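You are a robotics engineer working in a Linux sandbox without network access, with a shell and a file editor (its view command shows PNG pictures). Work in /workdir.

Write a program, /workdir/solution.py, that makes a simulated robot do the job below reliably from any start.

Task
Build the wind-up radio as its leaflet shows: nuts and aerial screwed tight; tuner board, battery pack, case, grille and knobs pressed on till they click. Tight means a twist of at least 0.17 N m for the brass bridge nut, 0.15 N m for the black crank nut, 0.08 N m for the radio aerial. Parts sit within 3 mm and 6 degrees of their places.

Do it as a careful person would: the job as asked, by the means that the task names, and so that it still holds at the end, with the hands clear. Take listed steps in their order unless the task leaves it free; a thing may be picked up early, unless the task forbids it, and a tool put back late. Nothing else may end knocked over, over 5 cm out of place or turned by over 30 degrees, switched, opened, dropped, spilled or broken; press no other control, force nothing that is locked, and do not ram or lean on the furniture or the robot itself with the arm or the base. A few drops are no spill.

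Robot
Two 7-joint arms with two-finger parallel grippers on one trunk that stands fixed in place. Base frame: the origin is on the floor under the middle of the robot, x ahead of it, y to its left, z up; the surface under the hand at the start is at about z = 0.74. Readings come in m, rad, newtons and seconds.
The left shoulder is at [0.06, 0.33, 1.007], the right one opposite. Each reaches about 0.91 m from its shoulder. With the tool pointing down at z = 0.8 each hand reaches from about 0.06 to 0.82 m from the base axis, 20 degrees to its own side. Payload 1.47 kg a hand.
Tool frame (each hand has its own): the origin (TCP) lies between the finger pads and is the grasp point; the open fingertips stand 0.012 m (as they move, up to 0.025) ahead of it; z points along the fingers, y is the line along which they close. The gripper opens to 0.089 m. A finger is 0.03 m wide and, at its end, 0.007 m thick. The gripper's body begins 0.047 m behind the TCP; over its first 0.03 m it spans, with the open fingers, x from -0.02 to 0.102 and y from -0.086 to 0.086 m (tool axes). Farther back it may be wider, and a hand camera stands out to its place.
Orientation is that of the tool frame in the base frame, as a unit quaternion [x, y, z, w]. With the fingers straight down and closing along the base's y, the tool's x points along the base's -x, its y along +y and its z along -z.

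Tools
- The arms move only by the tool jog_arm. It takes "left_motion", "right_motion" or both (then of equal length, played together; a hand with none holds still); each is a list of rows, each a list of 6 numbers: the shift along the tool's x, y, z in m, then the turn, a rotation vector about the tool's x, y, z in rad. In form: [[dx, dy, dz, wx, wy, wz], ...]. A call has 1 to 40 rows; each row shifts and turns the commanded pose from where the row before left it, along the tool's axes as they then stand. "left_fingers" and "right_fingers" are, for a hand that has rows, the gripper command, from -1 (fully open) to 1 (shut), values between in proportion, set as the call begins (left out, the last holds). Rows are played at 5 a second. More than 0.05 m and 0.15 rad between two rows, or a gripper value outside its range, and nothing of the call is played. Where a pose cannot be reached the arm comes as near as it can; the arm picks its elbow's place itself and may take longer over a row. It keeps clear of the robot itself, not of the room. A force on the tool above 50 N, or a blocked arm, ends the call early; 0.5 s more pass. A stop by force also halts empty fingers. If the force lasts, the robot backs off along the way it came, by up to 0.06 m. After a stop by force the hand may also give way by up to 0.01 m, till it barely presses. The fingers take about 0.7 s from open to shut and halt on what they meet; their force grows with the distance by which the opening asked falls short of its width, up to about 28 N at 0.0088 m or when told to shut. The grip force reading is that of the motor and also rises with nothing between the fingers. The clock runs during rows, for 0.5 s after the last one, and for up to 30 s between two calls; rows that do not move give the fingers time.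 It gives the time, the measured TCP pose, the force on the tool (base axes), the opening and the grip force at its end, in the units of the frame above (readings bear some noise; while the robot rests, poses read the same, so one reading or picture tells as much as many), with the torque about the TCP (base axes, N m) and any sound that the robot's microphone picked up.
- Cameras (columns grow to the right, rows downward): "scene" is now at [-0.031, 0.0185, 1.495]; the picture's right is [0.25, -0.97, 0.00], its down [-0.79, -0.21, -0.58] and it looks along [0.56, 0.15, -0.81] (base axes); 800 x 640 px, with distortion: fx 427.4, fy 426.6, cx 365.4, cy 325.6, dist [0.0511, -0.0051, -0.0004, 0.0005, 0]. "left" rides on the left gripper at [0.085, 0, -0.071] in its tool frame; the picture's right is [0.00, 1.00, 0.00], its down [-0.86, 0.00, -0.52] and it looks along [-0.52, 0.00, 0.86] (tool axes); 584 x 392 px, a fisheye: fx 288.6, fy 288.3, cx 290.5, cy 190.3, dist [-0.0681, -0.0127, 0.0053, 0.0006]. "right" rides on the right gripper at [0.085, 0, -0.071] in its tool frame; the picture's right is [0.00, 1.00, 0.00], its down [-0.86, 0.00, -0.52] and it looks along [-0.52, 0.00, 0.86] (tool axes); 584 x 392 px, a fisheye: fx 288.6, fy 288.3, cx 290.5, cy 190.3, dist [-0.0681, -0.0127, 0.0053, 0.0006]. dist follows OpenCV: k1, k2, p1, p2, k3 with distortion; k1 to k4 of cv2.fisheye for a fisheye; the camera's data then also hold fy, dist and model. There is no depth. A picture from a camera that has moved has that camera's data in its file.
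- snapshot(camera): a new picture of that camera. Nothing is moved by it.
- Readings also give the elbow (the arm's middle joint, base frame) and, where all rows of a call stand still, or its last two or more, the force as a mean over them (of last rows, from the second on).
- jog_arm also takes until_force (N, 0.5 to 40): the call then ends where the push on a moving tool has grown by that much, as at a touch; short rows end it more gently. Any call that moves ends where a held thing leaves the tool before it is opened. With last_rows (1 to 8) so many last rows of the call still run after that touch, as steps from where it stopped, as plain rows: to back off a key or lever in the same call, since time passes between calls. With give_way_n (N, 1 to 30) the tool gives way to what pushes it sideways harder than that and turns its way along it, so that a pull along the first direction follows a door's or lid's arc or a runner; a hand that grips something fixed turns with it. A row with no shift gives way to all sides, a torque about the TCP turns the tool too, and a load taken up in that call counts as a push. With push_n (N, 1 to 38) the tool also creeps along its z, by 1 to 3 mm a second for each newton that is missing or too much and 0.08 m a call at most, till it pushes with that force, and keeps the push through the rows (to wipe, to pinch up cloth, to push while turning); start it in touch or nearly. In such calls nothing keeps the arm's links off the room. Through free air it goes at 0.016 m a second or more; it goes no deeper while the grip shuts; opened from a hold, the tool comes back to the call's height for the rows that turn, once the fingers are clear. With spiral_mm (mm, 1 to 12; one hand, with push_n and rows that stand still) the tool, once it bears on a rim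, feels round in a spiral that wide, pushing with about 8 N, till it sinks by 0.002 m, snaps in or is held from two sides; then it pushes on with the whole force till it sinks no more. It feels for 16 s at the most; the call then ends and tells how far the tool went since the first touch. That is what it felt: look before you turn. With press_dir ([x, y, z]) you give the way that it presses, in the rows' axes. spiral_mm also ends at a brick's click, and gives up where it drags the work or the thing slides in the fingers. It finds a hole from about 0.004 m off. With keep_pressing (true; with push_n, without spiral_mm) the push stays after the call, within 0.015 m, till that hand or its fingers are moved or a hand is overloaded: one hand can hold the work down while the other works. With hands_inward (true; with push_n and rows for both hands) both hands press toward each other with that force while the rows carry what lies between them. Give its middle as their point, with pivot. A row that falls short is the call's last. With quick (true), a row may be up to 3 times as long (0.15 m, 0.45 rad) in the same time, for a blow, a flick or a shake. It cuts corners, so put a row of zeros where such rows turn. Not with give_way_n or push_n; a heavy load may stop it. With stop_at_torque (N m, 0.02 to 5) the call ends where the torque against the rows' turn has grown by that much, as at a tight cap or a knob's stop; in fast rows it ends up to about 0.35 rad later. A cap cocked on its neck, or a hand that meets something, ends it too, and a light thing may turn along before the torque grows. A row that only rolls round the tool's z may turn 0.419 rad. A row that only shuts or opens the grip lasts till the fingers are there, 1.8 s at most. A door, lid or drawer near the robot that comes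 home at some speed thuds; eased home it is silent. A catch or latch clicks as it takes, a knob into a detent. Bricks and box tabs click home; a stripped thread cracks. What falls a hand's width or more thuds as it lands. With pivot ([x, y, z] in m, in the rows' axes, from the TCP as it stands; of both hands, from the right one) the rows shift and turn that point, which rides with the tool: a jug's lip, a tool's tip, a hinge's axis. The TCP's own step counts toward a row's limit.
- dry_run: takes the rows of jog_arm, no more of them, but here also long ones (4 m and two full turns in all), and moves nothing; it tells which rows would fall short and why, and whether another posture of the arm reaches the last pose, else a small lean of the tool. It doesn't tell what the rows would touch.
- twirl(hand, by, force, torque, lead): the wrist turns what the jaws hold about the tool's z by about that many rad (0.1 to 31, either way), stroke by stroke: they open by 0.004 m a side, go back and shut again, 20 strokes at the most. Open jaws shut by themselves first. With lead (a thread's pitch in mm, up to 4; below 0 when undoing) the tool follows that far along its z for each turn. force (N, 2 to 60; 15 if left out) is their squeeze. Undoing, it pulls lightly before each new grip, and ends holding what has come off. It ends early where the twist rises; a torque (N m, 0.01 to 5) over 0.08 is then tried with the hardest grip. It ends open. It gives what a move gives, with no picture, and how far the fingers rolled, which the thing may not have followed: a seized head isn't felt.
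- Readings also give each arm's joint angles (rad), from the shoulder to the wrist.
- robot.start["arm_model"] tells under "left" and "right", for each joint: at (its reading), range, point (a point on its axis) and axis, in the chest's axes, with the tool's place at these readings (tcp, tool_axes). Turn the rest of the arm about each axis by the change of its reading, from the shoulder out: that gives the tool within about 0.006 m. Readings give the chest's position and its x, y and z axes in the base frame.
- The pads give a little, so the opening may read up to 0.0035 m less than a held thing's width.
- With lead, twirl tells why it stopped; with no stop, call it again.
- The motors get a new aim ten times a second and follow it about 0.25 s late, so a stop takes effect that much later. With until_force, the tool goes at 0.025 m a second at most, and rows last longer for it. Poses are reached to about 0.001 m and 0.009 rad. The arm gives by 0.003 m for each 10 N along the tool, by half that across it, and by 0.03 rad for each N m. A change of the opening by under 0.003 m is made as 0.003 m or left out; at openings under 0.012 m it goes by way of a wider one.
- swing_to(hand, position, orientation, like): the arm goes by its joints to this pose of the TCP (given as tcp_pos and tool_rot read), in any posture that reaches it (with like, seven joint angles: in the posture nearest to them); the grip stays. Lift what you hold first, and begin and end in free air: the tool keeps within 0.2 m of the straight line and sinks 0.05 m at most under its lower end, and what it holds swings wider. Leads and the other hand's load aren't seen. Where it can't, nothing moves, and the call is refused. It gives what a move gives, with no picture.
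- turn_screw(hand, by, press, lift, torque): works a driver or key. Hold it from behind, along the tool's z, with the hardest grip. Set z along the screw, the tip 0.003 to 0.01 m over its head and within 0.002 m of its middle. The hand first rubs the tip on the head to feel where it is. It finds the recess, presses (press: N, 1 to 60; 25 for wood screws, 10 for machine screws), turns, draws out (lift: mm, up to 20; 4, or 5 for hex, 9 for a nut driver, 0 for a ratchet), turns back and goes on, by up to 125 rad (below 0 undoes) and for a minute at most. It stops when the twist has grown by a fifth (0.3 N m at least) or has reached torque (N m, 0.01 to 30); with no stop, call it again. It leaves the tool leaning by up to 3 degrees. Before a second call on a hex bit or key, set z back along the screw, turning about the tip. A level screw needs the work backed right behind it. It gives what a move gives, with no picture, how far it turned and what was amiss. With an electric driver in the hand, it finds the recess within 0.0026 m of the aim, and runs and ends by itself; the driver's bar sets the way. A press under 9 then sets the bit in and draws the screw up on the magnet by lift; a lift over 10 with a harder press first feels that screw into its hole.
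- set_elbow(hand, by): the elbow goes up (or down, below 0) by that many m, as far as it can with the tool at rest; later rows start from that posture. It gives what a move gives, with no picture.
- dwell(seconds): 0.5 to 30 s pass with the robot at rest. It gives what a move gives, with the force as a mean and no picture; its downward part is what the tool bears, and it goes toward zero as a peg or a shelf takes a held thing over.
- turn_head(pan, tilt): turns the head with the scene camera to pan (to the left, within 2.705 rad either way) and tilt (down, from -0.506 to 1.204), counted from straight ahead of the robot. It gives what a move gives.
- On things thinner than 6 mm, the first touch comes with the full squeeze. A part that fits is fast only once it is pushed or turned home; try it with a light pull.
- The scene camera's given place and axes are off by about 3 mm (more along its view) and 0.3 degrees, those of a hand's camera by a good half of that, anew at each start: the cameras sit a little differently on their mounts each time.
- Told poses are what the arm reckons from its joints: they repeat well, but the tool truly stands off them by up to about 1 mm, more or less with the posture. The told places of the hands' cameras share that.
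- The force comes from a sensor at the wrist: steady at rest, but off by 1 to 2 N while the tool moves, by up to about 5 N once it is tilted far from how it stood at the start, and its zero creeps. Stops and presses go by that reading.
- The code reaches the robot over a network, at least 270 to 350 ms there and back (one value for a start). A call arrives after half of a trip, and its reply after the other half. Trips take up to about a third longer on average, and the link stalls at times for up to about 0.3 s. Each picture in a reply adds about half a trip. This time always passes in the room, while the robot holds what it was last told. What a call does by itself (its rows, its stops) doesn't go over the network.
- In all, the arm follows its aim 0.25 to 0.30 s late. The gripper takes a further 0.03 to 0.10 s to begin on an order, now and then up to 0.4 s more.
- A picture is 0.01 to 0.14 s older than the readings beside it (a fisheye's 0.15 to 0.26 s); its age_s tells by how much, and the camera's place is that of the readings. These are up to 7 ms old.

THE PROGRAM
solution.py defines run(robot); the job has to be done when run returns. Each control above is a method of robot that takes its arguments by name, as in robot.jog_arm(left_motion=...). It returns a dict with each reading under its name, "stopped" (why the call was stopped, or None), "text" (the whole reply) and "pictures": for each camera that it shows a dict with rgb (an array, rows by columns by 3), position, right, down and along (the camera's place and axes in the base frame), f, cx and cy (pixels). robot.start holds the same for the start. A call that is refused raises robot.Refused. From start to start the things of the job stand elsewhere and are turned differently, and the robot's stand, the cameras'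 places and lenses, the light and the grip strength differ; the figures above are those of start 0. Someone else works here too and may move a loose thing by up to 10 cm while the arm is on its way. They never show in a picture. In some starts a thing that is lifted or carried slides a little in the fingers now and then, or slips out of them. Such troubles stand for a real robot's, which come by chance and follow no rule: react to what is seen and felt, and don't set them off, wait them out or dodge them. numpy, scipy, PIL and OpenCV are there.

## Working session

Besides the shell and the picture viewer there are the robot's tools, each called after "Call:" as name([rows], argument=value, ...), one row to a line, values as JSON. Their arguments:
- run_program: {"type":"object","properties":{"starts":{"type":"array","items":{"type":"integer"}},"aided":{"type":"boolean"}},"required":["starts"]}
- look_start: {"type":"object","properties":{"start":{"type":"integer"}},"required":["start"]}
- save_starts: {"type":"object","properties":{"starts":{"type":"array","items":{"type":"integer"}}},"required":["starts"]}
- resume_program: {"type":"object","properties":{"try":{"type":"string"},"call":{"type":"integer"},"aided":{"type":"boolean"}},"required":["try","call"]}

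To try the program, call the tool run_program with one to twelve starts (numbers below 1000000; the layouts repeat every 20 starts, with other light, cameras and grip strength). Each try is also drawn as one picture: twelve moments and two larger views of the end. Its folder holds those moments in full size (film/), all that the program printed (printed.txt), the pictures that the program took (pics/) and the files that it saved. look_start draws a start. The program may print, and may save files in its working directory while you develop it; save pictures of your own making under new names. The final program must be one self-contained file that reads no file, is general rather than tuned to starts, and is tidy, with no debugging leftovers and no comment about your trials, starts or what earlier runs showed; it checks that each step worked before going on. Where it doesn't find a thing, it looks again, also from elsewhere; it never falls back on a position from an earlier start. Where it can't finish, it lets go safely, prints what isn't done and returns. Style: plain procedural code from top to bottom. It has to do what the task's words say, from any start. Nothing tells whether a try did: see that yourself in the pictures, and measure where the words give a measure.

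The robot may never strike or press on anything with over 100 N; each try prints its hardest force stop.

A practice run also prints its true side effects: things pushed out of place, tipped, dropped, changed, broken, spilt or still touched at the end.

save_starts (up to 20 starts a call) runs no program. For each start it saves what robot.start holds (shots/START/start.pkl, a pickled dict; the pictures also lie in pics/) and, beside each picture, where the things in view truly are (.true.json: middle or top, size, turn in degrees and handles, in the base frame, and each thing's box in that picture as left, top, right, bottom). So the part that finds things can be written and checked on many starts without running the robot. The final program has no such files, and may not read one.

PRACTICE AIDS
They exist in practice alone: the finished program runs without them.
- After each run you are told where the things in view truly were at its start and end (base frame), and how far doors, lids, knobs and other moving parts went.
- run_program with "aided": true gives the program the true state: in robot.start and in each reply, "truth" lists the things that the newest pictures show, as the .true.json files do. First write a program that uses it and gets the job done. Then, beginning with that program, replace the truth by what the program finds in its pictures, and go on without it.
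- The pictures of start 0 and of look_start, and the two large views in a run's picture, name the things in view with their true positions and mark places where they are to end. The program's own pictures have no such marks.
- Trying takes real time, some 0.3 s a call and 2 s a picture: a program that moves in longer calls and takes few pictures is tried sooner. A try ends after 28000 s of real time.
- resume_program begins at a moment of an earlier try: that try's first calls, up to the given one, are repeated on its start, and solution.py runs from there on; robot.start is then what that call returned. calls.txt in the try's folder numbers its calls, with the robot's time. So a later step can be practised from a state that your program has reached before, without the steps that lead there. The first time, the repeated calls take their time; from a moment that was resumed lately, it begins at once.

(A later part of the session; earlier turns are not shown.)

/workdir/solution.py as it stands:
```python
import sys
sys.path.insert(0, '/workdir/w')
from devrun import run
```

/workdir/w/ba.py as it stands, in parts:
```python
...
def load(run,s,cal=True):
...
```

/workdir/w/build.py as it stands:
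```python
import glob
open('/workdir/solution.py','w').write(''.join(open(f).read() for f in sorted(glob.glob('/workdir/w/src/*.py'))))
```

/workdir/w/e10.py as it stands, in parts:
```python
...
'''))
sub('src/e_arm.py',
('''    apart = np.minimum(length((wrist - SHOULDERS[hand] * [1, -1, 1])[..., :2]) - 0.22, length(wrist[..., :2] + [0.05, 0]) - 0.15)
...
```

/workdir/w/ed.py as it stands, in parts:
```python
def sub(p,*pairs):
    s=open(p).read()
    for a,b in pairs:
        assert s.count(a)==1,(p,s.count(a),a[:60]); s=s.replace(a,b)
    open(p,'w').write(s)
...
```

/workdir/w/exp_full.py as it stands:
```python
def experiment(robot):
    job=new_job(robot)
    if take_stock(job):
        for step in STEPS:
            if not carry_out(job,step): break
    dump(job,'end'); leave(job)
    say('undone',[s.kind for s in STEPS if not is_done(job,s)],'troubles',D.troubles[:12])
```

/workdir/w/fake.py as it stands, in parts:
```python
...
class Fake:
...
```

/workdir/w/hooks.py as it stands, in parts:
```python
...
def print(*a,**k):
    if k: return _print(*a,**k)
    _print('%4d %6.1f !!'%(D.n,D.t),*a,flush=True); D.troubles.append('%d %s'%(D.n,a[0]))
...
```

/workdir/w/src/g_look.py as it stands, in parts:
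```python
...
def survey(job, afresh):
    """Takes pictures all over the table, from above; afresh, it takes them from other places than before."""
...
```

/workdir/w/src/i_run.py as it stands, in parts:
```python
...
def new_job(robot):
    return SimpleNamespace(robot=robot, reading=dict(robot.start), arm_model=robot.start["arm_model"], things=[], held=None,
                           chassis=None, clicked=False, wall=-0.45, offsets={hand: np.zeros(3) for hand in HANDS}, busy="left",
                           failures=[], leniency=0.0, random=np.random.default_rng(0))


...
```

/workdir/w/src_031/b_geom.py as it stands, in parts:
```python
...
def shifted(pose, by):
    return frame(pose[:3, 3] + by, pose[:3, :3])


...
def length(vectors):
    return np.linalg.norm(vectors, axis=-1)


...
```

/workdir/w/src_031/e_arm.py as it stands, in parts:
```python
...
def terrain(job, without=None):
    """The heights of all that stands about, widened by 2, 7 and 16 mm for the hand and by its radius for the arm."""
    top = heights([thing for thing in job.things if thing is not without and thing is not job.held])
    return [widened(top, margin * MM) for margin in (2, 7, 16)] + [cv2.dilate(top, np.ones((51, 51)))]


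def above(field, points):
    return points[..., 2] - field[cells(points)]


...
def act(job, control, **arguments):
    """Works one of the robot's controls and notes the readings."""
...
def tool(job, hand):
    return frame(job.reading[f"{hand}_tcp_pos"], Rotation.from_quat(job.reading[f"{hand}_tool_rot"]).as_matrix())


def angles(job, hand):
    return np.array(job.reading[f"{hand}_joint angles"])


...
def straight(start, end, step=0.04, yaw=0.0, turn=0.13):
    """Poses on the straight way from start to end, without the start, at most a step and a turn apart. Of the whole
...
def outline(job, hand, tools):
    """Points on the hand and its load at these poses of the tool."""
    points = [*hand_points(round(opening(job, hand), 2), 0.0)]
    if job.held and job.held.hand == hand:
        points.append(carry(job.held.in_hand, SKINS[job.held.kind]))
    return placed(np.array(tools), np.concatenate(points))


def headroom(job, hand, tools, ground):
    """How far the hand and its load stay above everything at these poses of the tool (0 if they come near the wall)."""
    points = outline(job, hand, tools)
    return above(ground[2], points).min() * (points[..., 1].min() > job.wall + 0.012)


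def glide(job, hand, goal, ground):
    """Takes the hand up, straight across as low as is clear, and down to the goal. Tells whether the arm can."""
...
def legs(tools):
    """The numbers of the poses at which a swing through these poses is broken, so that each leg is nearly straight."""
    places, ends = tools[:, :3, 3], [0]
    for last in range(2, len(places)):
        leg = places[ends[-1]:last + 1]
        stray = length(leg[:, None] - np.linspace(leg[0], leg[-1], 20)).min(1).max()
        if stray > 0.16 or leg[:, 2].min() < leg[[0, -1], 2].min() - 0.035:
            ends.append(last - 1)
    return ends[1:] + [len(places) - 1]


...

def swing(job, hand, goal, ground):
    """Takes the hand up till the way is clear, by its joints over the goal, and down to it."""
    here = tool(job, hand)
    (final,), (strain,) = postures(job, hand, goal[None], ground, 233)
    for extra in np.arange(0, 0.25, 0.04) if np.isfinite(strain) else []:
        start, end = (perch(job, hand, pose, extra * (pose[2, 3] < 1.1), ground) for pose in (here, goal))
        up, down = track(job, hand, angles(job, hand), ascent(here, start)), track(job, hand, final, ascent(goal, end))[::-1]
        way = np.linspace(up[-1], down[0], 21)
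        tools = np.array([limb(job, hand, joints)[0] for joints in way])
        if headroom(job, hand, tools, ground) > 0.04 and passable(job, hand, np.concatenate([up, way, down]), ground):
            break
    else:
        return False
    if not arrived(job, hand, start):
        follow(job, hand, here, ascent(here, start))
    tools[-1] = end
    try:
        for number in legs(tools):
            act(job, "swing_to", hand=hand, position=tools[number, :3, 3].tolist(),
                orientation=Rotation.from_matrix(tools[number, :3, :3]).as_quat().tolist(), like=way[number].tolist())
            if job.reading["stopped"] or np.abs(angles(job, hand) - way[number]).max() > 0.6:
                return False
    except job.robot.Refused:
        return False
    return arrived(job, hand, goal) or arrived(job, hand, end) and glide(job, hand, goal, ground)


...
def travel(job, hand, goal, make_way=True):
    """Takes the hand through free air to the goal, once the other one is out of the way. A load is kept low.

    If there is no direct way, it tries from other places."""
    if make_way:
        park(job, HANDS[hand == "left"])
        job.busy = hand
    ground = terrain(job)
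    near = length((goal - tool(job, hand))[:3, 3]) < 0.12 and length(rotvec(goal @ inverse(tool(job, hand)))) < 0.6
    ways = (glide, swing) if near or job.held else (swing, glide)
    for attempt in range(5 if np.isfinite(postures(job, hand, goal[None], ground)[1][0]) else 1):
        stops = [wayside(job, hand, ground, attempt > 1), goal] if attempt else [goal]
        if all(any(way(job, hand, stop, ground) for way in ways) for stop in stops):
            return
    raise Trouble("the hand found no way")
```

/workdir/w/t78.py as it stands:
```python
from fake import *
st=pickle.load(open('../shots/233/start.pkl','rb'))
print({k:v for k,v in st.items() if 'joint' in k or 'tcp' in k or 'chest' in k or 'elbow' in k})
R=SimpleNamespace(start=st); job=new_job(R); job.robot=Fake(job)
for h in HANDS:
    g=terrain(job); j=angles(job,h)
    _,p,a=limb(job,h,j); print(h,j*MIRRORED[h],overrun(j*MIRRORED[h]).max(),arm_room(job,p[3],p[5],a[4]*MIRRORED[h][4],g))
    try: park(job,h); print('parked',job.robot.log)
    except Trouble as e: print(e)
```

```bash
cd /workdir/w; cat ed.py; cat > e1.py <<'E'
from ed import *
p='src/e_arm.py'
sub(p,('''def headroom(job, hand, tools, ground):
    """How far the hand and its load stay above everything at these poses of the tool (0 if they come near the wall)."""
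    points = outline(job, hand, tools)
    return above(ground[2], points).min() * (points[..., 1].min() > job.wall + 0.012)
''','''def wall_room(job, hand, tools):
    """How much nearer the hand and its load might go to the wall than at these poses of the tool."""
    return outline(job, hand, tools)[..., 1].min() - job.wall - 0.012


def headroom(job, hand, tools, ground):
    """How far the hand and its load stay above everything at these poses of the tool (0 if they near the wall)."""
    off_wall = wall_room(job, hand, tools) > min(wall_room(job, hand, [tool(job, hand)]) - MM, 0)
    return above(ground[2], outline(job, hand, tools)).min() * off_wall
'''),
('''def swing(job, hand, goal, ground):
''','''def swing_leg(job, hand, way, tools):
    """Swings from the first of these postures to the last, in halves if that is refused. Tells whether it got there."""
    try:
        act(job, "swing_to", hand=hand, position=tools[-1, :3, 3].tolist(),
            orientation=Rotation.from_matrix(tools[-1, :3, :3]).as_quat().tolist(), like=way[-1].tolist())
    except job.robot.Refused:
        half = len(way) // 2
        return len(way) > 2 and all(swing_leg(job, hand, way[part], tools[part]) for part in np.s_[:half + 1, half:])
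    return not job.reading["stopped"] and np.abs(angles(job, hand) - way[-1]).max() < 0.6


def swing(job, hand, goal, ground):
'''),
('''    try:
        for number in legs(tools):
            act(job, "swing_to", hand=hand, position=tools[number, :3, 3].tolist(),
                orientation=Rotation.from_matrix(tools[number, :3, :3]).as_quat().tolist(), like=way[number].tolist())
            if job.reading["stopped"] or np.abs(angles(job, hand) - way[number]).max() > 0.6:
                return False
    except job.robot.Refused:
        return False
''','''    if not all(swing_leg(job, hand, way[leg], tools[leg]) for leg in legs(tools)):
        return False
'''),
('''    """The numbers of the poses at which a swing through these poses is broken, so that each leg is nearly straight."""''',
'''    """The slices into which a swing through these poses is broken, so that each leg is nearly straight."""'''),
('''    return ends[1:] + [len(places) - 1]
''','''    return [slice(first, last + 1) for first, last in zip(ends, ends[1:] + [len(places) - 1])]
'''),
('''    ground = terrain(job)
    near = length((goal''','''    ground = terrain(job)
    if wall_room(job, hand, [tool(job, hand)]) < 0:
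        glide(job, hand, shifted(tool(job, hand), [0, 0.05, 0]), ground)
    near = length((goal'''))
E
python3 e1.py; python3 t78.py | tail -4; python3 --version
```

```text
def sub(p,*pairs):
    s=open(p).read()
    for a,b in pairs:
        assert s.count(a)==1,(p,s.count(a),a[:60]); s=s.replace(a,b)
    open(p,'w').write(s)
def between(p,a,b,new):
    s=open(p).read(); i=s.index(a); j=s.index(b,i) if b else len(s); open(p,'w').write(s[:i]+new+s[j:])
left [-0.58 -0.15 -0.12  1.89 -0.02  1.4   2.44] -0.508 0.46324972040332363
parked ['S']
right [-1.25 -0.34  1.05  2.01  0.3   1.31  2.84] -0.1120000000000001 0.03934189340846407
parked ['S', 'j4', 'S']
Python 3.13.15
```

Call:
save_starts(starts=[1000,1001,1002,1003,1004,1005,1006,1007,1008,1009,1010,1011,1012,1013,1014,1015,1016,1017,1018,1019])

```text
shots/1000: start.pkl, pics/000_scene.true.json, pics/000_right.true.json, pics/000_left.true.json
shots/1001: start.pkl, pics/000_scene.true.json, pics/000_right.true.json, pics/000_left.true.json
shots/1002: start.pkl, pics/000_scene.true.json, pics/000_right.true.json, pics/000_left.true.json
shots/1003: start.pkl, pics/000_scene.true.json, pics/000_right.true.json, pics/000_left.true.json
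shots/1004: start.pkl, pics/000_scene.true.json, pics/000_right.true.json, pics/000_left.true.json
shots/1005: start.pkl, pics/000_scene.true.json, pics/000_right.true.json, pics/000_left.true.json
shots/1006: start.pkl, pics/000_scene.true.json, pics/000_right.true.json, pics/000_left.true.json
shots/1007: start.pkl, pics/000_scene.true.json, pics/000_right.true.json, pics/000_left.true.json
shots/1008: start.pkl, pics/000_scene.true.json, pics/000_right.true.json, pics/000_left.true.json
shots/1009: start.pkl, pics/000_scene.true.json, pics/000_right.true.json, pics/000_left.true.json
shots/1010: start.pkl, pics/000_scene.true.json, pics/000_right.true.json, pics/000_left.true.json
shots/1011: start.pkl, pics/000_scene.true.json, pics/000_right.true.json, pics/000_left.true.json
shots/1012: start.pkl, pics/000_scene.true.json, pics/000_right.true.json, pics/000_left.true.json
shots/1013: start.pkl, pics/000_scene.true.json, pics/000_right.true.json, pics/000_left.true.json
shots/1014: start.pkl, pics/000_scene.true.json, pics/000_right.true.json, pics/000_left.true.json
shots/1015: start.pkl, pics/000_scene.true.json, pics/000_right.true.json, pics/000_left.true.json
shots/1016: start.pkl, pics/000_scene.true.json, pics/000_right.true.json, pics/000_left.true.json
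shots/1017: start.pkl, pics/000_scene.true.json, pics/000_right.true.json, pics/000_left.true.json
shots/1018: start.pkl, pics/000_scene.true.json, pics/000_right.true.json, pics/000_left.true.json
shots/1019: start.pkl, pics/000_scene.true.json, pics/000_right.true.json, pics/000_left.true.json
```

Call:
save_starts(starts=[1020,1021,1022,1023,1024,1025,1026,1027,1028,1029,1030,1031,1032,1033,1034,1035,1036,1037,1038,1039])

```text
shots/1020: start.pkl, pics/000_scene.true.json, pics/000_right.true.json, pics/000_left.true.json
shots/1021: start.pkl, pics/000_scene.true.json, pics/000_right.true.json, pics/000_left.true.json
shots/1022: start.pkl, pics/000_scene.true.json, pics/000_right.true.json, pics/000_left.true.json
shots/1023: start.pkl, pics/000_scene.true.json, pics/000_right.true.json, pics/000_left.true.json
shots/1024: start.pkl, pics/000_scene.true.json, pics/000_right.true.json, pics/000_left.true.json
shots/1025: start.pkl, pics/000_scene.true.json, pics/000_right.true.json, pics/000_left.true.json
shots/1026: start.pkl, pics/000_scene.true.json, pics/000_right.true.json, pics/000_left.true.json
shots/1027: start.pkl, pics/000_scene.true.json, pics/000_right.true.json, pics/000_left.true.json
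shots/1028: start.pkl, pics/000_scene.true.json, pics/000_right.true.json, pics/000_left.true.json
shots/1029: start.pkl, pics/000_scene.true.json, pics/000_right.true.json, pics/000_left.true.json
shots/1030: start.pkl, pics/000_scene.true.json, pics/000_right.true.json, pics/000_left.true.json
shots/1031: start.pkl, pics/000_scene.true.json, pics/000_right.true.json, pics/000_left.true.json
shots/1032: start.pkl, pics/000_scene.true.json, pics/000_right.true.json, pics/000_left.true.json
shots/1033: start.pkl, pics/000_scene.true.json, pics/000_right.true.json, pics/000_left.true.json
shots/1034: start.pkl, pics/000_scene.true.json, pics/000_right.true.json, pics/000_left.true.json
shots/1035: start.pkl, pics/000_scene.true.json, pics/000_right.true.json, pics/000_left.true.json
shots/1036: start.pkl, pics/000_scene.true.json, pics/000_right.true.json, pics/000_left.true.json
shots/1037: start.pkl, pics/000_scene.true.json, pics/000_right.true.json, pics/000_left.true.json
shots/1038: start.pkl, pics/000_scene.true.json, pics/000_right.true.json, pics/000_left.true.json
shots/1039: start.pkl, pics/000_scene.true.json, pics/000_right.true.json, pics/000_left.true.json
```

```bash
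cd /workdir/w; cat > t81.py <<'E'
from fake import *
photograph=lambda job,hand: SimpleNamespace()
import fake,show,lib
survey.__globals__['photograph']=photograph
for s in [233,*range(1000,1040)]:
    st=pickle.load(open(f'../shots/{s}/start.pkl','rb'))
    job=new_job(SimpleNamespace(start=st)); job.robot=Fake(job)
    try: survey(job,0); r='ok'
    except Trouble as e: r=str(e)
    print(s,st['left_tcp_pos'][1],st['right_tcp_pos'][1],r,''.join(job.robot.log))
E
time python3 t81.py; ls /workdir/w/*.sh 2>/dev/null
```

```text
233 0.0447 -0.3531 ok j4SSSSSSSSSSSSSS
1000 0.2355 -0.1217 ok SSSSSSSSSSSSSSS
1001 0.1591 -0.2517 ok SSSSSSSSSSSSSS
1002 0.1814 -0.137 ok SSSSSSSSSSSSSS
1003 0.1888 -0.1321 ok SSSSSSSSSSSSSS
1004 0.2681 -0.1211 ok SSSSSSSSSSSSSS
1005 0.1336 -0.1741 ok SSSSSSSSSSSSSS
1006 0.066 -0.2553 ok SSSSSSSSSSSSSS
1007 0.2685 -0.0914 ok SSSSSSSSSSSSSSS
1008 0.1558 -0.1577 ok SSSSSSSSSSSSSS
1009 0.2037 -0.1622 ok j5SSSSSSSSSSSSSS
1010 0.182 -0.1293 ok SSSSSSSSSSSSSSS
1011 0.1159 -0.1894 ok SSSSSSSSSSSSSS
1012 0.1275 -0.1427 ok SSSSSSSSSSSSSS
1013 0.0531 -0.2278 ok SSSSSSSSSSSSSS
1014 0.0923 -0.2458 ok SSSSSSSSSSSSSS
1015 0.1823 -0.1904 ok j4SSSSSSSSSSSSSS
1016 0.3054 -0.036 ok SSSSSSSSSSSSSS
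1017 0.1744 -0.2323 ok SSSSSSSSSSSSSS
1018 0.1321 -0.2562 ok SSSSSSSSSSSSSS
1019 0.1573 -0.1544 ok j6SSSSSSSSSSSSSS
1020 0.1985 -0.1597 ok j5SSSSSSSSSSSSSS
1021 0.1556 -0.2352 ok SSSSSSSSSSSSSS
1022 0.2055 -0.1526 ok SSSSSSSSSSSSSS
1023 0.225 -0.1353 ok SSSSSSSSSSSSSS
1024 0.2725 -0.1124 ok j2SSSSSSSSSSSSSS
1025 0.1137 -0.2219 ok SSSSSSSSSSSSSS
1026 0.096 -0.3644 ok j4SSSSSSSSSSSSSS
1027 0.2534 -0.1309 ok SSSSSSSSSSSSSSS
1028 0.1369 -0.1709 ok SSSSSSSSSSSSSS
1029 0.1798 -0.1321 ok SSSSSSSSSSSSSS
1030 0.2556 -0.1187 ok SSSSSSSSSSSSSS
1031 0.0602 -0.268 ok SSSSSSSSSSSSSS
1032 0.1426 -0.218 ok SSSSSSSSSSSSSS
1033 0.0382 -0.2084 ok SSSSSSSSSSSSSS
1034 0.1117 -0.2105 ok SSSSSSSSSSSSSS
1035 0.2016 -0.1893 ok j4SSSSSSSSSSSSSS
1036 0.2605 -0.0661 ok SSSSSSSSSSSSSS
1037 0.1865 -0.2018 ok SSSSSSSSSSSSSS
1038 0.0949 -0.2033 ok SSSSSSSSSSSSSS
1039 0.1693 -0.1376 ok SSSSSSSSSSSSSS
/workdir/w/all6.sh
real	0m30.402s
user	0m29.639s
sys	0m0.288s
```

```bash
cd /workdir/w; cp ../solution.py stub.py; cp exp_full.py exp.py; python3 build.py; wc ../solution.py; python3 -m pyflakes ../solution.py 2>&1 | head; awk 'length>128' ../solution.py | wc -l; rm -rf src_037; cp -r src src_037; df -h /workdir | tail -1
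```

```text
  2306  16183 121384 ../solution.py
python3.13: No module named pyflakes
0
/dev/vda        252G   17G   65G  21% /
```

Call:
run_program(starts=[240,241,242,243,244,245,246,247,248,249,250,251])

```text
start 240: the program ran to its end; ended at 1601 s after 893 calls; force stops 0; side effects: none; picture: runs/039_start240/film.png
truly, at the start (base frame, m): radio chassis middle [0.462, 0.219, 0.796], turned -180.0 degrees; spring drum middle [0.7, -0.037, 0.78], turned 18.0 degrees; cream gear middle [0.571, -0.083, 0.771], turned -51.0 degrees; red gear middle [0.354, 0.005, 0.757], turned -114.0 degrees; small dynamo middle [0.509, -0.235, 0.754], turned -30.0 degrees; white spacer middle [0.343, 0.087, 0.757], turned -56.0 degrees; white spacer middle [0.313, 0.223, 0.757], turned 104.0 degrees; blue gear bridge middle [0.492, -0.026, 0.769], turned -90.0 degrees; small loudspeaker middle [0.585, -0.257, 0.764], turned 93.0 degrees; yellow crank middle [0.299, 0.294, 0.755], turned 99.0 degrees; brass bridge nut middle [0.326, 0.098, 0.747], turned -147.0 degrees; brass bridge nut middle [0.635, 0.172, 0.747], turned -55.0 degrees; tuner board middle [0.626, 0.379, 0.749], turned -77.0 degrees; green battery pack middle [0.399, 0.518, 0.747], turned -66.0 degrees; teal radio case middle [0.62, 0.628, 0.779], turned 51.0 degrees; speaker grille middle [0.298, 0.52, 0.747], turned -63.0 degrees
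truly, at the end (base frame, m): radio chassis middle [0.461, 0.22, 0.796], turned -180.0 degrees; spring drum middle [0.512, 0.185, 0.792], turned 26.0 degrees; yellow crank middle [0.489, 0.185, 0.847], turned 178.0 degrees; teal radio case middle [0.461, 0.22, 0.791], turned 180.0 degrees; speaker grille middle [0.529, 0.255, 0.822], turned -44.0 degrees; black crank nut middle [0.511, 0.185, 0.849], turned -162.0 degrees; radio aerial middle [0.363, 0.175, 0.869], turned -85.0 degrees; orange radio knob middle [0.418, 0.251, 0.824], turned 117.0 degrees; orange radio knob middle [0.464, 0.251, 0.824], turned -9.0 degrees
The radio is built.

start 241: the program ran to its end; ended at 1578 s after 855 calls; force stops 0; side effects: none; picture: runs/039_start241/film.png
truly, at the start (base frame, m): radio chassis middle [0.52, 0.05, 0.796], turned -90.0 degrees; spring drum middle [0.684, -0.384, 0.78], turned -126.0 degrees; cream gear middle [0.65, 0.015, 0.757], turned -48.0 degrees; red gear middle [0.658, -0.204, 0.753], turned -84.0 degrees; small dynamo middle [0.67, -0.089, 0.756], turned -49.0 degrees; white spacer middle [0.569, -0.183, 0.771], turned -22.0 degrees; white spacer middle [0.493, -0.387, 0.771], turned 156.0 degrees; blue gear bridge middle [0.481, -0.267, 0.769], turned -86.0 degrees; small loudspeaker middle [0.358, -0.326, 0.764], turned 5.0 degrees; yellow crank middle [0.386, -0.001, 0.755], turned -100.0 degrees; brass bridge nut middle [0.338, -0.242, 0.747], turned 74.0 degrees; brass bridge nut middle [0.454, -0.111, 0.747], turned 24.0 degrees; tuner board middle [0.38, 0.174, 0.749], turned -116.0 degrees; green battery pack middle [0.301, 0.175, 0.747], turned 83.0 degrees; teal radio case middle [0.465, 0.309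, 0.779], turned 1.0 degrees; speaker grille middle [0.407, 0.462, 0.747], turned 133.0 degrees
truly, at the end (base frame, m): radio chassis middle [0.517, 0.05, 0.796], turned -90.0 degrees; spring drum middle [0.553, 0.1, 0.792], turned -136.0 degrees; yellow crank middle [0.552, 0.078, 0.847], turned -92.0 degrees; teal radio case middle [0.517, 0.05, 0.791], turned -90.0 degrees; speaker grille middle [0.483, 0.119, 0.822], turned 139.0 degrees; black crank nut middle [0.552, 0.1, 0.849], turned 155.0 degrees; radio aerial middle [0.561, -0.048, 0.869], turned -99.0 degrees; orange radio knob middle [0.486, 0.008, 0.824], turned -71.0 degrees; orange radio knob middle [0.486, 0.054, 0.824], turned 78.0 degrees
The radio is built.

start 242: the program ran to its end; ended at 1616 s after 880 calls; force stops 0; side effects: none; picture: runs/039_start242/film.png
truly, at the start (base frame, m): radio chassis middle [0.52, 0.2, 0.796], turned -90.0 degrees; spring drum middle [0.386, -0.054, 0.78], turned -104.0 degrees; cream gear middle [0.614, -0.134, 0.771], turned 2.0 degrees; red gear middle [0.439, 0.031, 0.757], turned 160.0 degrees; small dynamo middle [0.675, -0.279, 0.754], turned 178.0 degrees; white spacer middle [0.321, 0.164, 0.757], turned 49.0 degrees; white spacer middle [0.403, 0.125, 0.757], turned -122.0 degrees; blue gear bridge middle [0.533, -0.084, 0.769], turned -88.0 degrees; small loudspeaker middle [0.413, -0.19, 0.764], turned 21.0 degrees; yellow crank middle [0.377, 0.027, 0.755], turned 93.0 degrees; brass bridge nut middle [0.322, 0.038, 0.747], turned -15.0 degrees; brass bridge nut middle [0.668, 0.12, 0.747], turned -127.0 degrees; tuner board middle [0.379, 0.316, 0.749], turned 44.0 degrees; green battery pack middle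 [0.669, 0.246, 0.747], turned 7.0 degrees; teal radio case middle [0.573, 0.52, 0.779], turned -91.0 degrees; speaker grille middle [0.394, 0.59, 0.747], turned -169.0 degrees
truly, at the end (base frame, m): radio chassis middle [0.519, 0.2, 0.796], turned -90.0 degrees; spring drum middle [0.554, 0.25, 0.792], turned -100.0 degrees; yellow crank middle [0.554, 0.228, 0.847], turned -92.0 degrees; teal radio case middle [0.519, 0.2, 0.791], turned -90.0 degrees; speaker grille middle [0.485, 0.269, 0.822], turned -162.0 degrees; black crank nut middle [0.554, 0.25, 0.849], turned -120.0 degrees; radio aerial middle [0.564, 0.102, 0.869], turned -83.0 degrees; orange radio knob middle [0.488, 0.157, 0.824], turned -40.0 degrees; orange radio knob middle [0.488, 0.203, 0.824], turned 163.0 degrees
The radio is built.

start 243: the program ran to its end; ended at 1437 s after 809 calls; force stops 0; side effects: none; picture: runs/039_start243/film.png
truly, at the start (base frame, m): radio chassis middle [0.65, 0.162, 0.796], turned 88.0 degrees; spring drum middle [0.591, -0.329, 0.78], turned -39.0 degrees; cream gear middle [0.445, -0.127, 0.757], turned -83.0 degrees; red gear middle [0.726, -0.009, 0.757], turned 161.0 degrees; small dynamo middle [0.734, -0.104, 0.756], turned 167.0 degrees; white spacer middle [0.404, 0.07, 0.757], turned 10.0 degrees; white spacer middle [0.418, -0.051, 0.757], turned 35.0 degrees; blue gear bridge middle [0.534, -0.125, 0.769], turned -91.0 degrees; small loudspeaker middle [0.414, -0.209, 0.764], turned 149.0 degrees; yellow crank middle [0.456, 0.017, 0.755], turned 81.0 degrees; brass bridge nut middle [0.386, -0.007, 0.747], turned 9.0 degrees; brass bridge nut middle [0.521, 0.042, 0.747], turned -55.0 degrees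; tuner board middle [0.481, 0.24, 0.749], turned 6.0 degrees; green battery pack middle [0.501, 0.104, 0.747], turned 28.0 degrees; teal radio case middle [0.621, 0.474, 0.779], turned -170.0 degrees; speaker grille middle [0.433, 0.534, 0.747], turned 127.0 degrees
truly, at the end (base frame, m): radio chassis middle [0.65, 0.162, 0.796], turned 88.0 degrees; spring drum middle [0.613, 0.114, 0.792], turned -3.0 degrees; yellow crank middle [0.614, 0.136, 0.847], turned 86.0 degrees; teal radio case middle [0.65, 0.162, 0.791], turned 88.0 degrees; speaker grille middle [0.683, 0.093, 0.822], turned 170.0 degrees; black crank nut middle [0.613, 0.114, 0.849], turned 109.0 degrees; radio aerial middle [0.609, 0.262, 0.869], turned -154.0 degrees; orange radio knob middle [0.683, 0.204, 0.824], turned -40.0 degrees; orange radio knob middle [0.681, 0.158, 0.824], turned 51.0 degrees
The radio is built.

start 244: the program ran to its end; ended at 1520 s after 837 calls; force stops 0; side effects: none; picture: runs/039_start244/film.png
truly, at the start (base frame, m): radio chassis middle [0.629, 0.167, 0.796], turned 178.0 degrees; spring drum middle [0.473, -0.105, 0.78], turned 129.0 degrees; cream gear middle [0.46, -0.324, 0.757], turned 108.0 degrees; red gear middle [0.645, -0.021, 0.757], turned 109.0 degrees; small dynamo middle [0.457, -0.017, 0.756], turned 6.0 degrees; white spacer middle [0.673, -0.072, 0.747], turned 168.0 degrees; white spacer middle [0.717, -0.08, 0.757], turned -80.0 degrees; blue gear bridge middle [0.567, -0.198, 0.769], turned -90.0 degrees; small loudspeaker middle [0.568, -0.016, 0.764], turned -69.0 degrees; yellow crank middle [0.463, 0.053, 0.755], turned 90.0 degrees; brass bridge nut middle [0.762, 0.039, 0.747],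 turned -14.0 degrees; brass bridge nut middle [0.451, -0.231, 0.747], turned -162.0 degrees; tuner board middle [0.352, 0.14, 0.745], turned 85.0 degrees; green battery pack middle [0.382, -0.094, 0.747], turned -162.0 degrees; teal radio case middle [0.617, 0.455, 0.779], turned -179.0 degrees; speaker grille middle [0.39, 0.329, 0.747], turned 104.0 degrees
truly, at the end (base frame, m): radio chassis middle [0.626, 0.166, 0.796], turned 178.0 degrees; spring drum middle [0.674, 0.129, 0.792], turned 133.0 degrees; yellow crank middle [0.652, 0.13, 0.847], turned 176.0 degrees; teal radio case middle [0.626, 0.166, 0.791], turned 177.0 degrees; speaker grille middle [0.695, 0.198, 0.822], turned 111.0 degrees; black crank nut middle [0.674, 0.129, 0.849], turned -38.0 degrees; radio aerial middle [0.526, 0.125, 0.869], turned -88.0 degrees; orange radio knob middle [0.584, 0.199, 0.824], turned -3.0 degrees; orange radio knob middle [0.63, 0.197, 0.824], turned 147.0 degrees
The radio is built.

start 245: the program ran to its end; ended at 1573 s after 885 calls; force stops 0; side effects: none; picture: runs/039_start245/film.png
truly, at the start (base frame, m): radio chassis middle [0.554, 0.083, 0.796], turned 62.0 degrees; spring drum middle [0.713, -0.234, 0.78], turned -155.0 degrees; cream gear middle [0.454, -0.387, 0.757], turned -112.0 degrees; red gear middle [0.537, -0.433, 0.757], turned -99.0 degrees; small dynamo middle [0.56, -0.167, 0.77], turned 146.0 degrees; white spacer middle [0.397, -0.311, 0.757], turned 30.0 degrees; white spacer middle [0.399, -0.217, 0.757], turned -160.0 degrees; blue gear bridge middle [0.468, -0.227, 0.769], turned -86.0 degrees; small loudspeaker middle [0.72, -0.386, 0.764], turned -146.0 degrees; yellow crank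 middle [0.357, -0.044, 0.755], turned -67.0 degrees; brass bridge nut middle [0.381, 0.061, 0.747], turned -124.0 degrees; brass bridge nut middle [0.351, -0.343, 0.747], turned -74.0 degrees; tuner board middle [0.33, 0.153, 0.749], turned -165.0 degrees; green battery pack middle [0.375, 0.256, 0.747], turned 147.0 degrees; teal radio case middle [0.685, 0.424, 0.779], turned -178.0 degrees; speaker grille middle [0.492, 0.358, 0.747], turned -29.0 degrees
truly, at the end (base frame, m): radio chassis middle [0.554, 0.084, 0.796], turned 62.0 degrees; spring drum middle [0.5, 0.057, 0.792], turned -161.0 degrees; yellow crank middle [0.511, 0.076, 0.847], turned 61.0 degrees; teal radio case middle [0.554, 0.084, 0.791], turned 62.0 degrees; speaker grille middle [0.554, 0.008, 0.822], turned -82.0 degrees; black crank nut middle [0.5, 0.056, 0.849], turned -68.0 degrees; radio aerial middle [0.56, 0.192, 0.869], turned -31.0 degrees; orange radio knob middle [0.602, 0.108, 0.824], turned -28.0 degrees; orange radio knob middle [0.58, 0.067, 0.824], turned -163.0 degrees
case: the case isn't where it was
The radio is built.

start 246: the program ran to its end; ended at 1493 s after 809 calls; force stops 0; side effects: none; picture: runs/039_start246/film.png
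truly, at the start (base frame, m): radio chassis middle [0.513, 0.057, 0.796], turned 38.0 degrees; spring drum middle [0.581, -0.211, 0.794], turned 76.0 degrees; cream gear middle [0.332, -0.264, 0.757], turned -4.0 degrees; red gear middle [0.39, -0.139, 0.755], turned -86.0 degrees; small dynamo middle [0.387, -0.298, 0.756], turned -139.0 degrees; white spacer middle [0.32, -0.186, 0.757], turned -54.0 degrees; white spacer middle [0.269, -0.078, 0.757], turned -144.0 degrees; blue gear bridge middle [0.442, -0.226, 0.769], turned -90.0 degrees; small loudspeaker middle [0.58, -0.46, 0.764], turned 110.0 degrees; yellow crank middle [0.303, 0.25, 0.755], turned 11.0 degrees; brass bridge nut middle [0.365, -0.153, 0.747], turned -93.0 degrees; brass bridge nut middle [0.339, -0.088, 0.747], turned -22.0 degrees; tuner board middle [0.313, 0.099, 0.771], turned -95.0 degrees; green battery pack middle [0.306, -0.024, 0.747], turned 80.0 degrees; teal radio case middle [0.544, 0.324, 0.779], turned 3.0 degrees; speaker grille middle [0.323, 0.476, 0.747], turned 71.0 degrees
truly, at the end (base frame, m): radio chassis middle [0.512, 0.058, 0.796], turned 38.0 degrees; spring drum middle [0.452, 0.055, 0.792], turned 113.0 degrees; yellow crank middle [0.469, 0.068, 0.847], turned 36.0 degrees; teal radio case middle [0.512, 0.058, 0.791], turned 38.0 degrees; speaker grille middle [0.48, -0.012, 0.822], turned 38.0 degrees; black crank nut middle [0.452, 0.054, 0.849], turned 43.0 degrees; radio aerial middle [0.562, 0.153, 0.869], turned -61.0 degrees; orange radio knob middle [0.529, 0.031, 0.824], turned -54.0 degrees; orange radio knob middle [0.565, 0.06, 0.824], turned 53.0 degrees
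knob: the knob isn't where it was
The radio is built.

start 247: the program ran to its end; ended at 1711 s after 931 calls; force stops 0; side effects: none; picture: runs/039_start247/film.png
truly, at the start (base frame, m): radio chassis middle [0.489, 0.265, 0.796], turned -95.0 degrees; spring drum middle [0.385, 0.079, 0.78], turned -170.0 degrees; cream gear middle [0.557, -0.24, 0.757], turned 76.0 degrees; red gear middle [0.617, 0.15, 0.757], turned -18.0 degrees; small dynamo middle [0.506, -0.173, 0.77], turned -47.0 degrees; white spacer middle [0.602, 0.248, 0.757], turned -87.0 degrees; white spacer middle [0.506, -0.095, 0.771], turned -175.0 degrees; blue gear bridge middle [0.461, -0.056, 0.769], turned -95.0 degrees; small loudspeaker middle [0.35, -0.168, 0.764], turned 26.0 degrees; yellow crank middle [0.342, -0.032, 0.755], turned -143.0 degrees; brass bridge nut middle [0.253, 0.1, 0.747], turned -30.0 degrees; brass bridge nut middle [0.361, 0.337, 0.747], turned 56.0 degrees; tuner board middle [0.272, 0.23, 0.749], turned -142.0 degrees; green battery pack middle [0.58, 0.091, 0.747], turned 174.0 degrees; teal radio case middle [0.623, 0.59, 0.779], turned -76.0 degrees; speaker grille middle [0.321, 0.583, 0.747], turned -7.0 degrees
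truly, at the end (base frame, m): radio chassis middle [0.487, 0.264, 0.796], turned -95.0 degrees; spring drum middle [0.525, 0.31, 0.792], turned 145.0 degrees; yellow crank middle [0.523, 0.289, 0.847], turned -96.0 degrees; teal radio case middle [0.487, 0.264, 0.791], turned -95.0 degrees; speaker grille middle [0.457, 0.334, 0.822], turned -31.0 degrees; black crank nut middle [0.526, 0.311, 0.849], turned -77.0 degrees; radio aerial middle [0.523, 0.162, 0.869], turned -4.0 degrees; orange radio knob middle [0.456, 0.269, 0.824], turned 51.0 degrees; orange radio knob middle [0.452, 0.223, 0.824], turned -72.0 degrees
red gear: the red gear isn't where it was
The radio is built.

start 248: the program ran to its end; ended at 1619 s after 880 calls; force stops 0; side effects: none; picture: runs/039_start248/film.png
truly, at the start (base frame, m): radio chassis middle [0.57, 0.2, 0.796], turned -90.0 degrees; spring drum middle [0.669, -0.289, 0.78], turned -153.0 degrees; cream gear middle [0.725, -0.103, 0.756], turned 13.0 degrees; red gear middle [0.486, 0.021, 0.757], turned -154.0 degrees; small dynamo middle [0.449, -0.058, 0.756], turned -157.0 degrees; white spacer middle [0.613, -0.097, 0.771], turned 9.0 degrees; white spacer middle [0.659, -0.065, 0.771], turned 70.0 degrees; blue gear bridge middle [0.542, -0.076, 0.769], turned -90.0 degrees; small loudspeaker middle [0.435, -0.251, 0.764], turned 138.0 degrees; yellow crank middle [0.412, 0.411, 0.755], turned 4.0 degrees; brass bridge nut middle [0.43, 0.164, 0.747], turned -75.0 degrees; brass bridge nut middle [0.359, 0.017, 0.747], turned 11.0 degrees; tuner board middle [0.697, 0.089, 0.749], turned -45.0 degrees; green battery pack middle [0.542, 0.376, 0.747], turned 29.0 degrees; teal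 radio case middle [0.772, 0.538, 0.779], turned 138.0 degrees; speaker grille middle [0.472, 0.587, 0.747], turned -62.0 degrees
truly, at the end (base frame, m): radio chassis middle [0.569, 0.201, 0.796], turned -90.0 degrees; spring drum middle [0.604, 0.251, 0.792], turned -109.0 degrees; yellow crank middle [0.603, 0.229, 0.847], turned -93.0 degrees; teal radio case middle [0.569, 0.201, 0.791], turned -90.0 degrees; speaker grille middle [0.534, 0.269, 0.822], turned -90.0 degrees; black crank nut middle [0.604, 0.251, 0.849], turned -131.0 degrees; radio aerial middle [0.614, 0.103, 0.869], turned -65.0 degrees; orange radio knob middle [0.538, 0.158, 0.824], turned -96.0 degrees; orange radio knob middle [0.538, 0.204, 0.824], turned 19.0 degrees
speaker: the speaker isn't where it was
The radio is built.

start 249: the program ran to its end; ended at 1512 s after 848 calls; force stops 0; side effects: none; picture: runs/039_start249/film.png
truly, at the start (base frame, m): radio chassis middle [0.446, 0.121, 0.796], turned -90.0 degrees; spring drum middle [0.595, -0.029, 0.78], turned -115.0 degrees; cream gear middle [0.621, 0.072, 0.757], turned -2.0 degrees; red gear middle [0.307, -0.166, 0.757], turned 157.0 degrees; small dynamo middle [0.661, -0.289, 0.756], turned 173.0 degrees; white spacer middle [0.554, 0.168, 0.757], turned -27.0 degrees; white spacer middle [0.29, 0.075, 0.757], turned -57.0 degrees; blue gear bridge middle [0.442, -0.176, 0.769], turned -90.0 degrees; small loudspeaker middle [0.689, -0.203, 0.764], turned -38.0 degrees; yellow crank middle [0.289, -0.295, 0.755], turned -46.0 degrees; brass bridge nut middle [0.373, -0.276, 0.747], turned -11.0 degrees; brass bridge nut middle [0.327, -0.061, 0.747], turned 96.0 degrees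; tuner board middle [0.351, 0.309, 0.749], turned 82.0 degrees; green battery pack middle [0.315, 0.129, 0.747], turned -92.0 degrees; teal radio case middle [0.534, 0.387, 0.779], turned -92.0 degrees; speaker grille middle [0.298, 0.442, 0.747], turned 104.0 degrees
truly, at the end (base frame, m): radio chassis middle [0.444, 0.12, 0.796], turned -91.0 degrees; spring drum middle [0.48, 0.169, 0.792], turned -117.0 degrees; yellow crank middle [0.479, 0.147, 0.847], turned -93.0 degrees; teal radio case middle [0.444, 0.12, 0.791], turned -91.0 degrees; speaker grille middle [0.411, 0.189, 0.822], turned 106.0 degrees; black crank nut middle [0.48, 0.17, 0.849], turned -6.0 degrees; radio aerial middle [0.487, 0.021, 0.869], turned -92.0 degrees; orange radio knob middle [0.413, 0.124, 0.824], turned 21.0 degrees; orange radio knob middle [0.412, 0.078, 0.824], turned 36.0 degrees
The radio is built.

start 250: the program ran to its end; ended at 1813 s after 1001 calls; force stops 0; side effects: none; picture: runs/039_start250/film.png
truly, at the start (base frame, m): radio chassis middle [0.57, 0.2, 0.796], turned -90.0 degrees; spring drum middle [0.596, -0.299, 0.78], turned -155.0 degrees; cream gear middle [0.7, 0.045, 0.757], turned 21.0 degrees; red gear middle [0.479, -0.091, 0.757], turned -23.0 degrees; small dynamo middle [0.724, -0.049, 0.756], turned 109.0 degrees; white spacer middle [0.7, 0.136, 0.757], turned 171.0 degrees; white spacer middle [0.457, -0.014, 0.747], turned 29.0 degrees; blue gear bridge middle [0.542, -0.076, 0.769], turned -90.0 degrees; small loudspeaker middle [0.788, -0.151, 0.764], turned 123.0 degrees; yellow crank middle [0.415, 0.08, 0.755], turned 123.0 degrees; brass bridge nut middle [0.486, -0.036, 0.747], turned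 -101.0 degrees; brass bridge nut middle [0.427, -0.24, 0.747], turned -177.0 degrees; tuner board middle [0.409, 0.227, 0.749], turned -143.0 degrees; green battery pack middle [0.406, -0.173, 0.747], turned 82.0 degrees; teal radio case middle [0.598, 0.534, 0.779], turned -91.0 degrees; speaker grille middle [0.457, 0.573, 0.747], turned 18.0 degrees
truly, at the end (base frame, m): radio chassis middle [0.569, 0.201, 0.796], turned -90.0 degrees; spring drum middle [0.604, 0.251, 0.792], turned 0.0 degrees; yellow crank middle [0.604, 0.229, 0.847], turned -92.0 degrees; teal radio case middle [0.569, 0.201, 0.791], turned -90.0 degrees; speaker grille middle [0.534, 0.269, 0.822], turned 14.0 degrees; black crank nut middle [0.604, 0.251, 0.849], turned 151.0 degrees; radio aerial middle [0.614, 0.103, 0.869], turned -69.0 degrees; orange radio knob middle [0.538, 0.158, 0.824], turned -86.0 degrees; orange radio knob middle [0.538, 0.204, 0.824], turned -98.0 degrees
cream gear: the cream gear isn't where it was
tuner: the tuner isn't where it was
The radio is built.

start 251: the program ran to its end; ended at 2008 s after 1077 calls; force stops 0; side effects: none; picture: runs/039_start251/film.png
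truly, at the start (base frame, m): radio chassis middle [0.49, 0.067, 0.796], turned 151.0 degrees; spring drum middle [0.309, -0.269, 0.78], turned -104.0 degrees; cream gear middle [0.394, -0.231, 0.757], turned -88.0 degrees; red gear middle [0.305, -0.089, 0.757], turned -65.0 degrees; small dynamo middle [0.643, -0.196, 0.754], turned -90.0 degrees; white spacer middle [0.65, -0.252, 0.757], turned -30.0 degrees; white spacer middle [0.51, -0.414, 0.757], turned -51.0 degrees; blue gear bridge middle [0.459, -0.201, 0.769], turned -91.0 degrees; small loudspeaker middle [0.631, -0.427, 0.764], turned -59.0 degrees; yellow crank middle [0.283, -0.172, 0.755], turned 98.0 degrees; brass bridge nut middle [0.301, -0.341, 0.747], turned 12.0 degrees; brass bridge nut middle [0.373, -0.239, 0.747], turned -109.0 degrees; tuner board middle [0.247, 0.024, 0.749], turned -3.0 degrees; green battery pack middle [0.301, 0.289, 0.747], turned -19.0 degrees; teal radio case middle [0.54, 0.475, 0.779], turned -111.0 degrees; speaker grille middle [0.379, 0.515, 0.747], turned -1.0 degrees
truly, at the end (base frame, m): radio chassis middle [0.489, 0.067, 0.796], turned 151.0 degrees; spring drum middle [0.515, 0.012, 0.792], turned -90.0 degrees; yellow crank middle [0.497, 0.023, 0.847], turned 149.0 degrees; teal radio case middle [0.489, 0.067, 0.791], turned 151.0 degrees; speaker grille middle [0.566, 0.065, 0.822], turned 4.0 degrees; black crank nut middle [0.516, 0.012, 0.849], turned 20.0 degrees; radio aerial middle [0.382, 0.075, 0.869], turned -81.0 degrees; orange radio knob middle [0.467, 0.115, 0.824], turned 132.0 degrees; orange radio knob middle [0.507, 0.093, 0.824], turned -25.0 degrees
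The radio is built.
```

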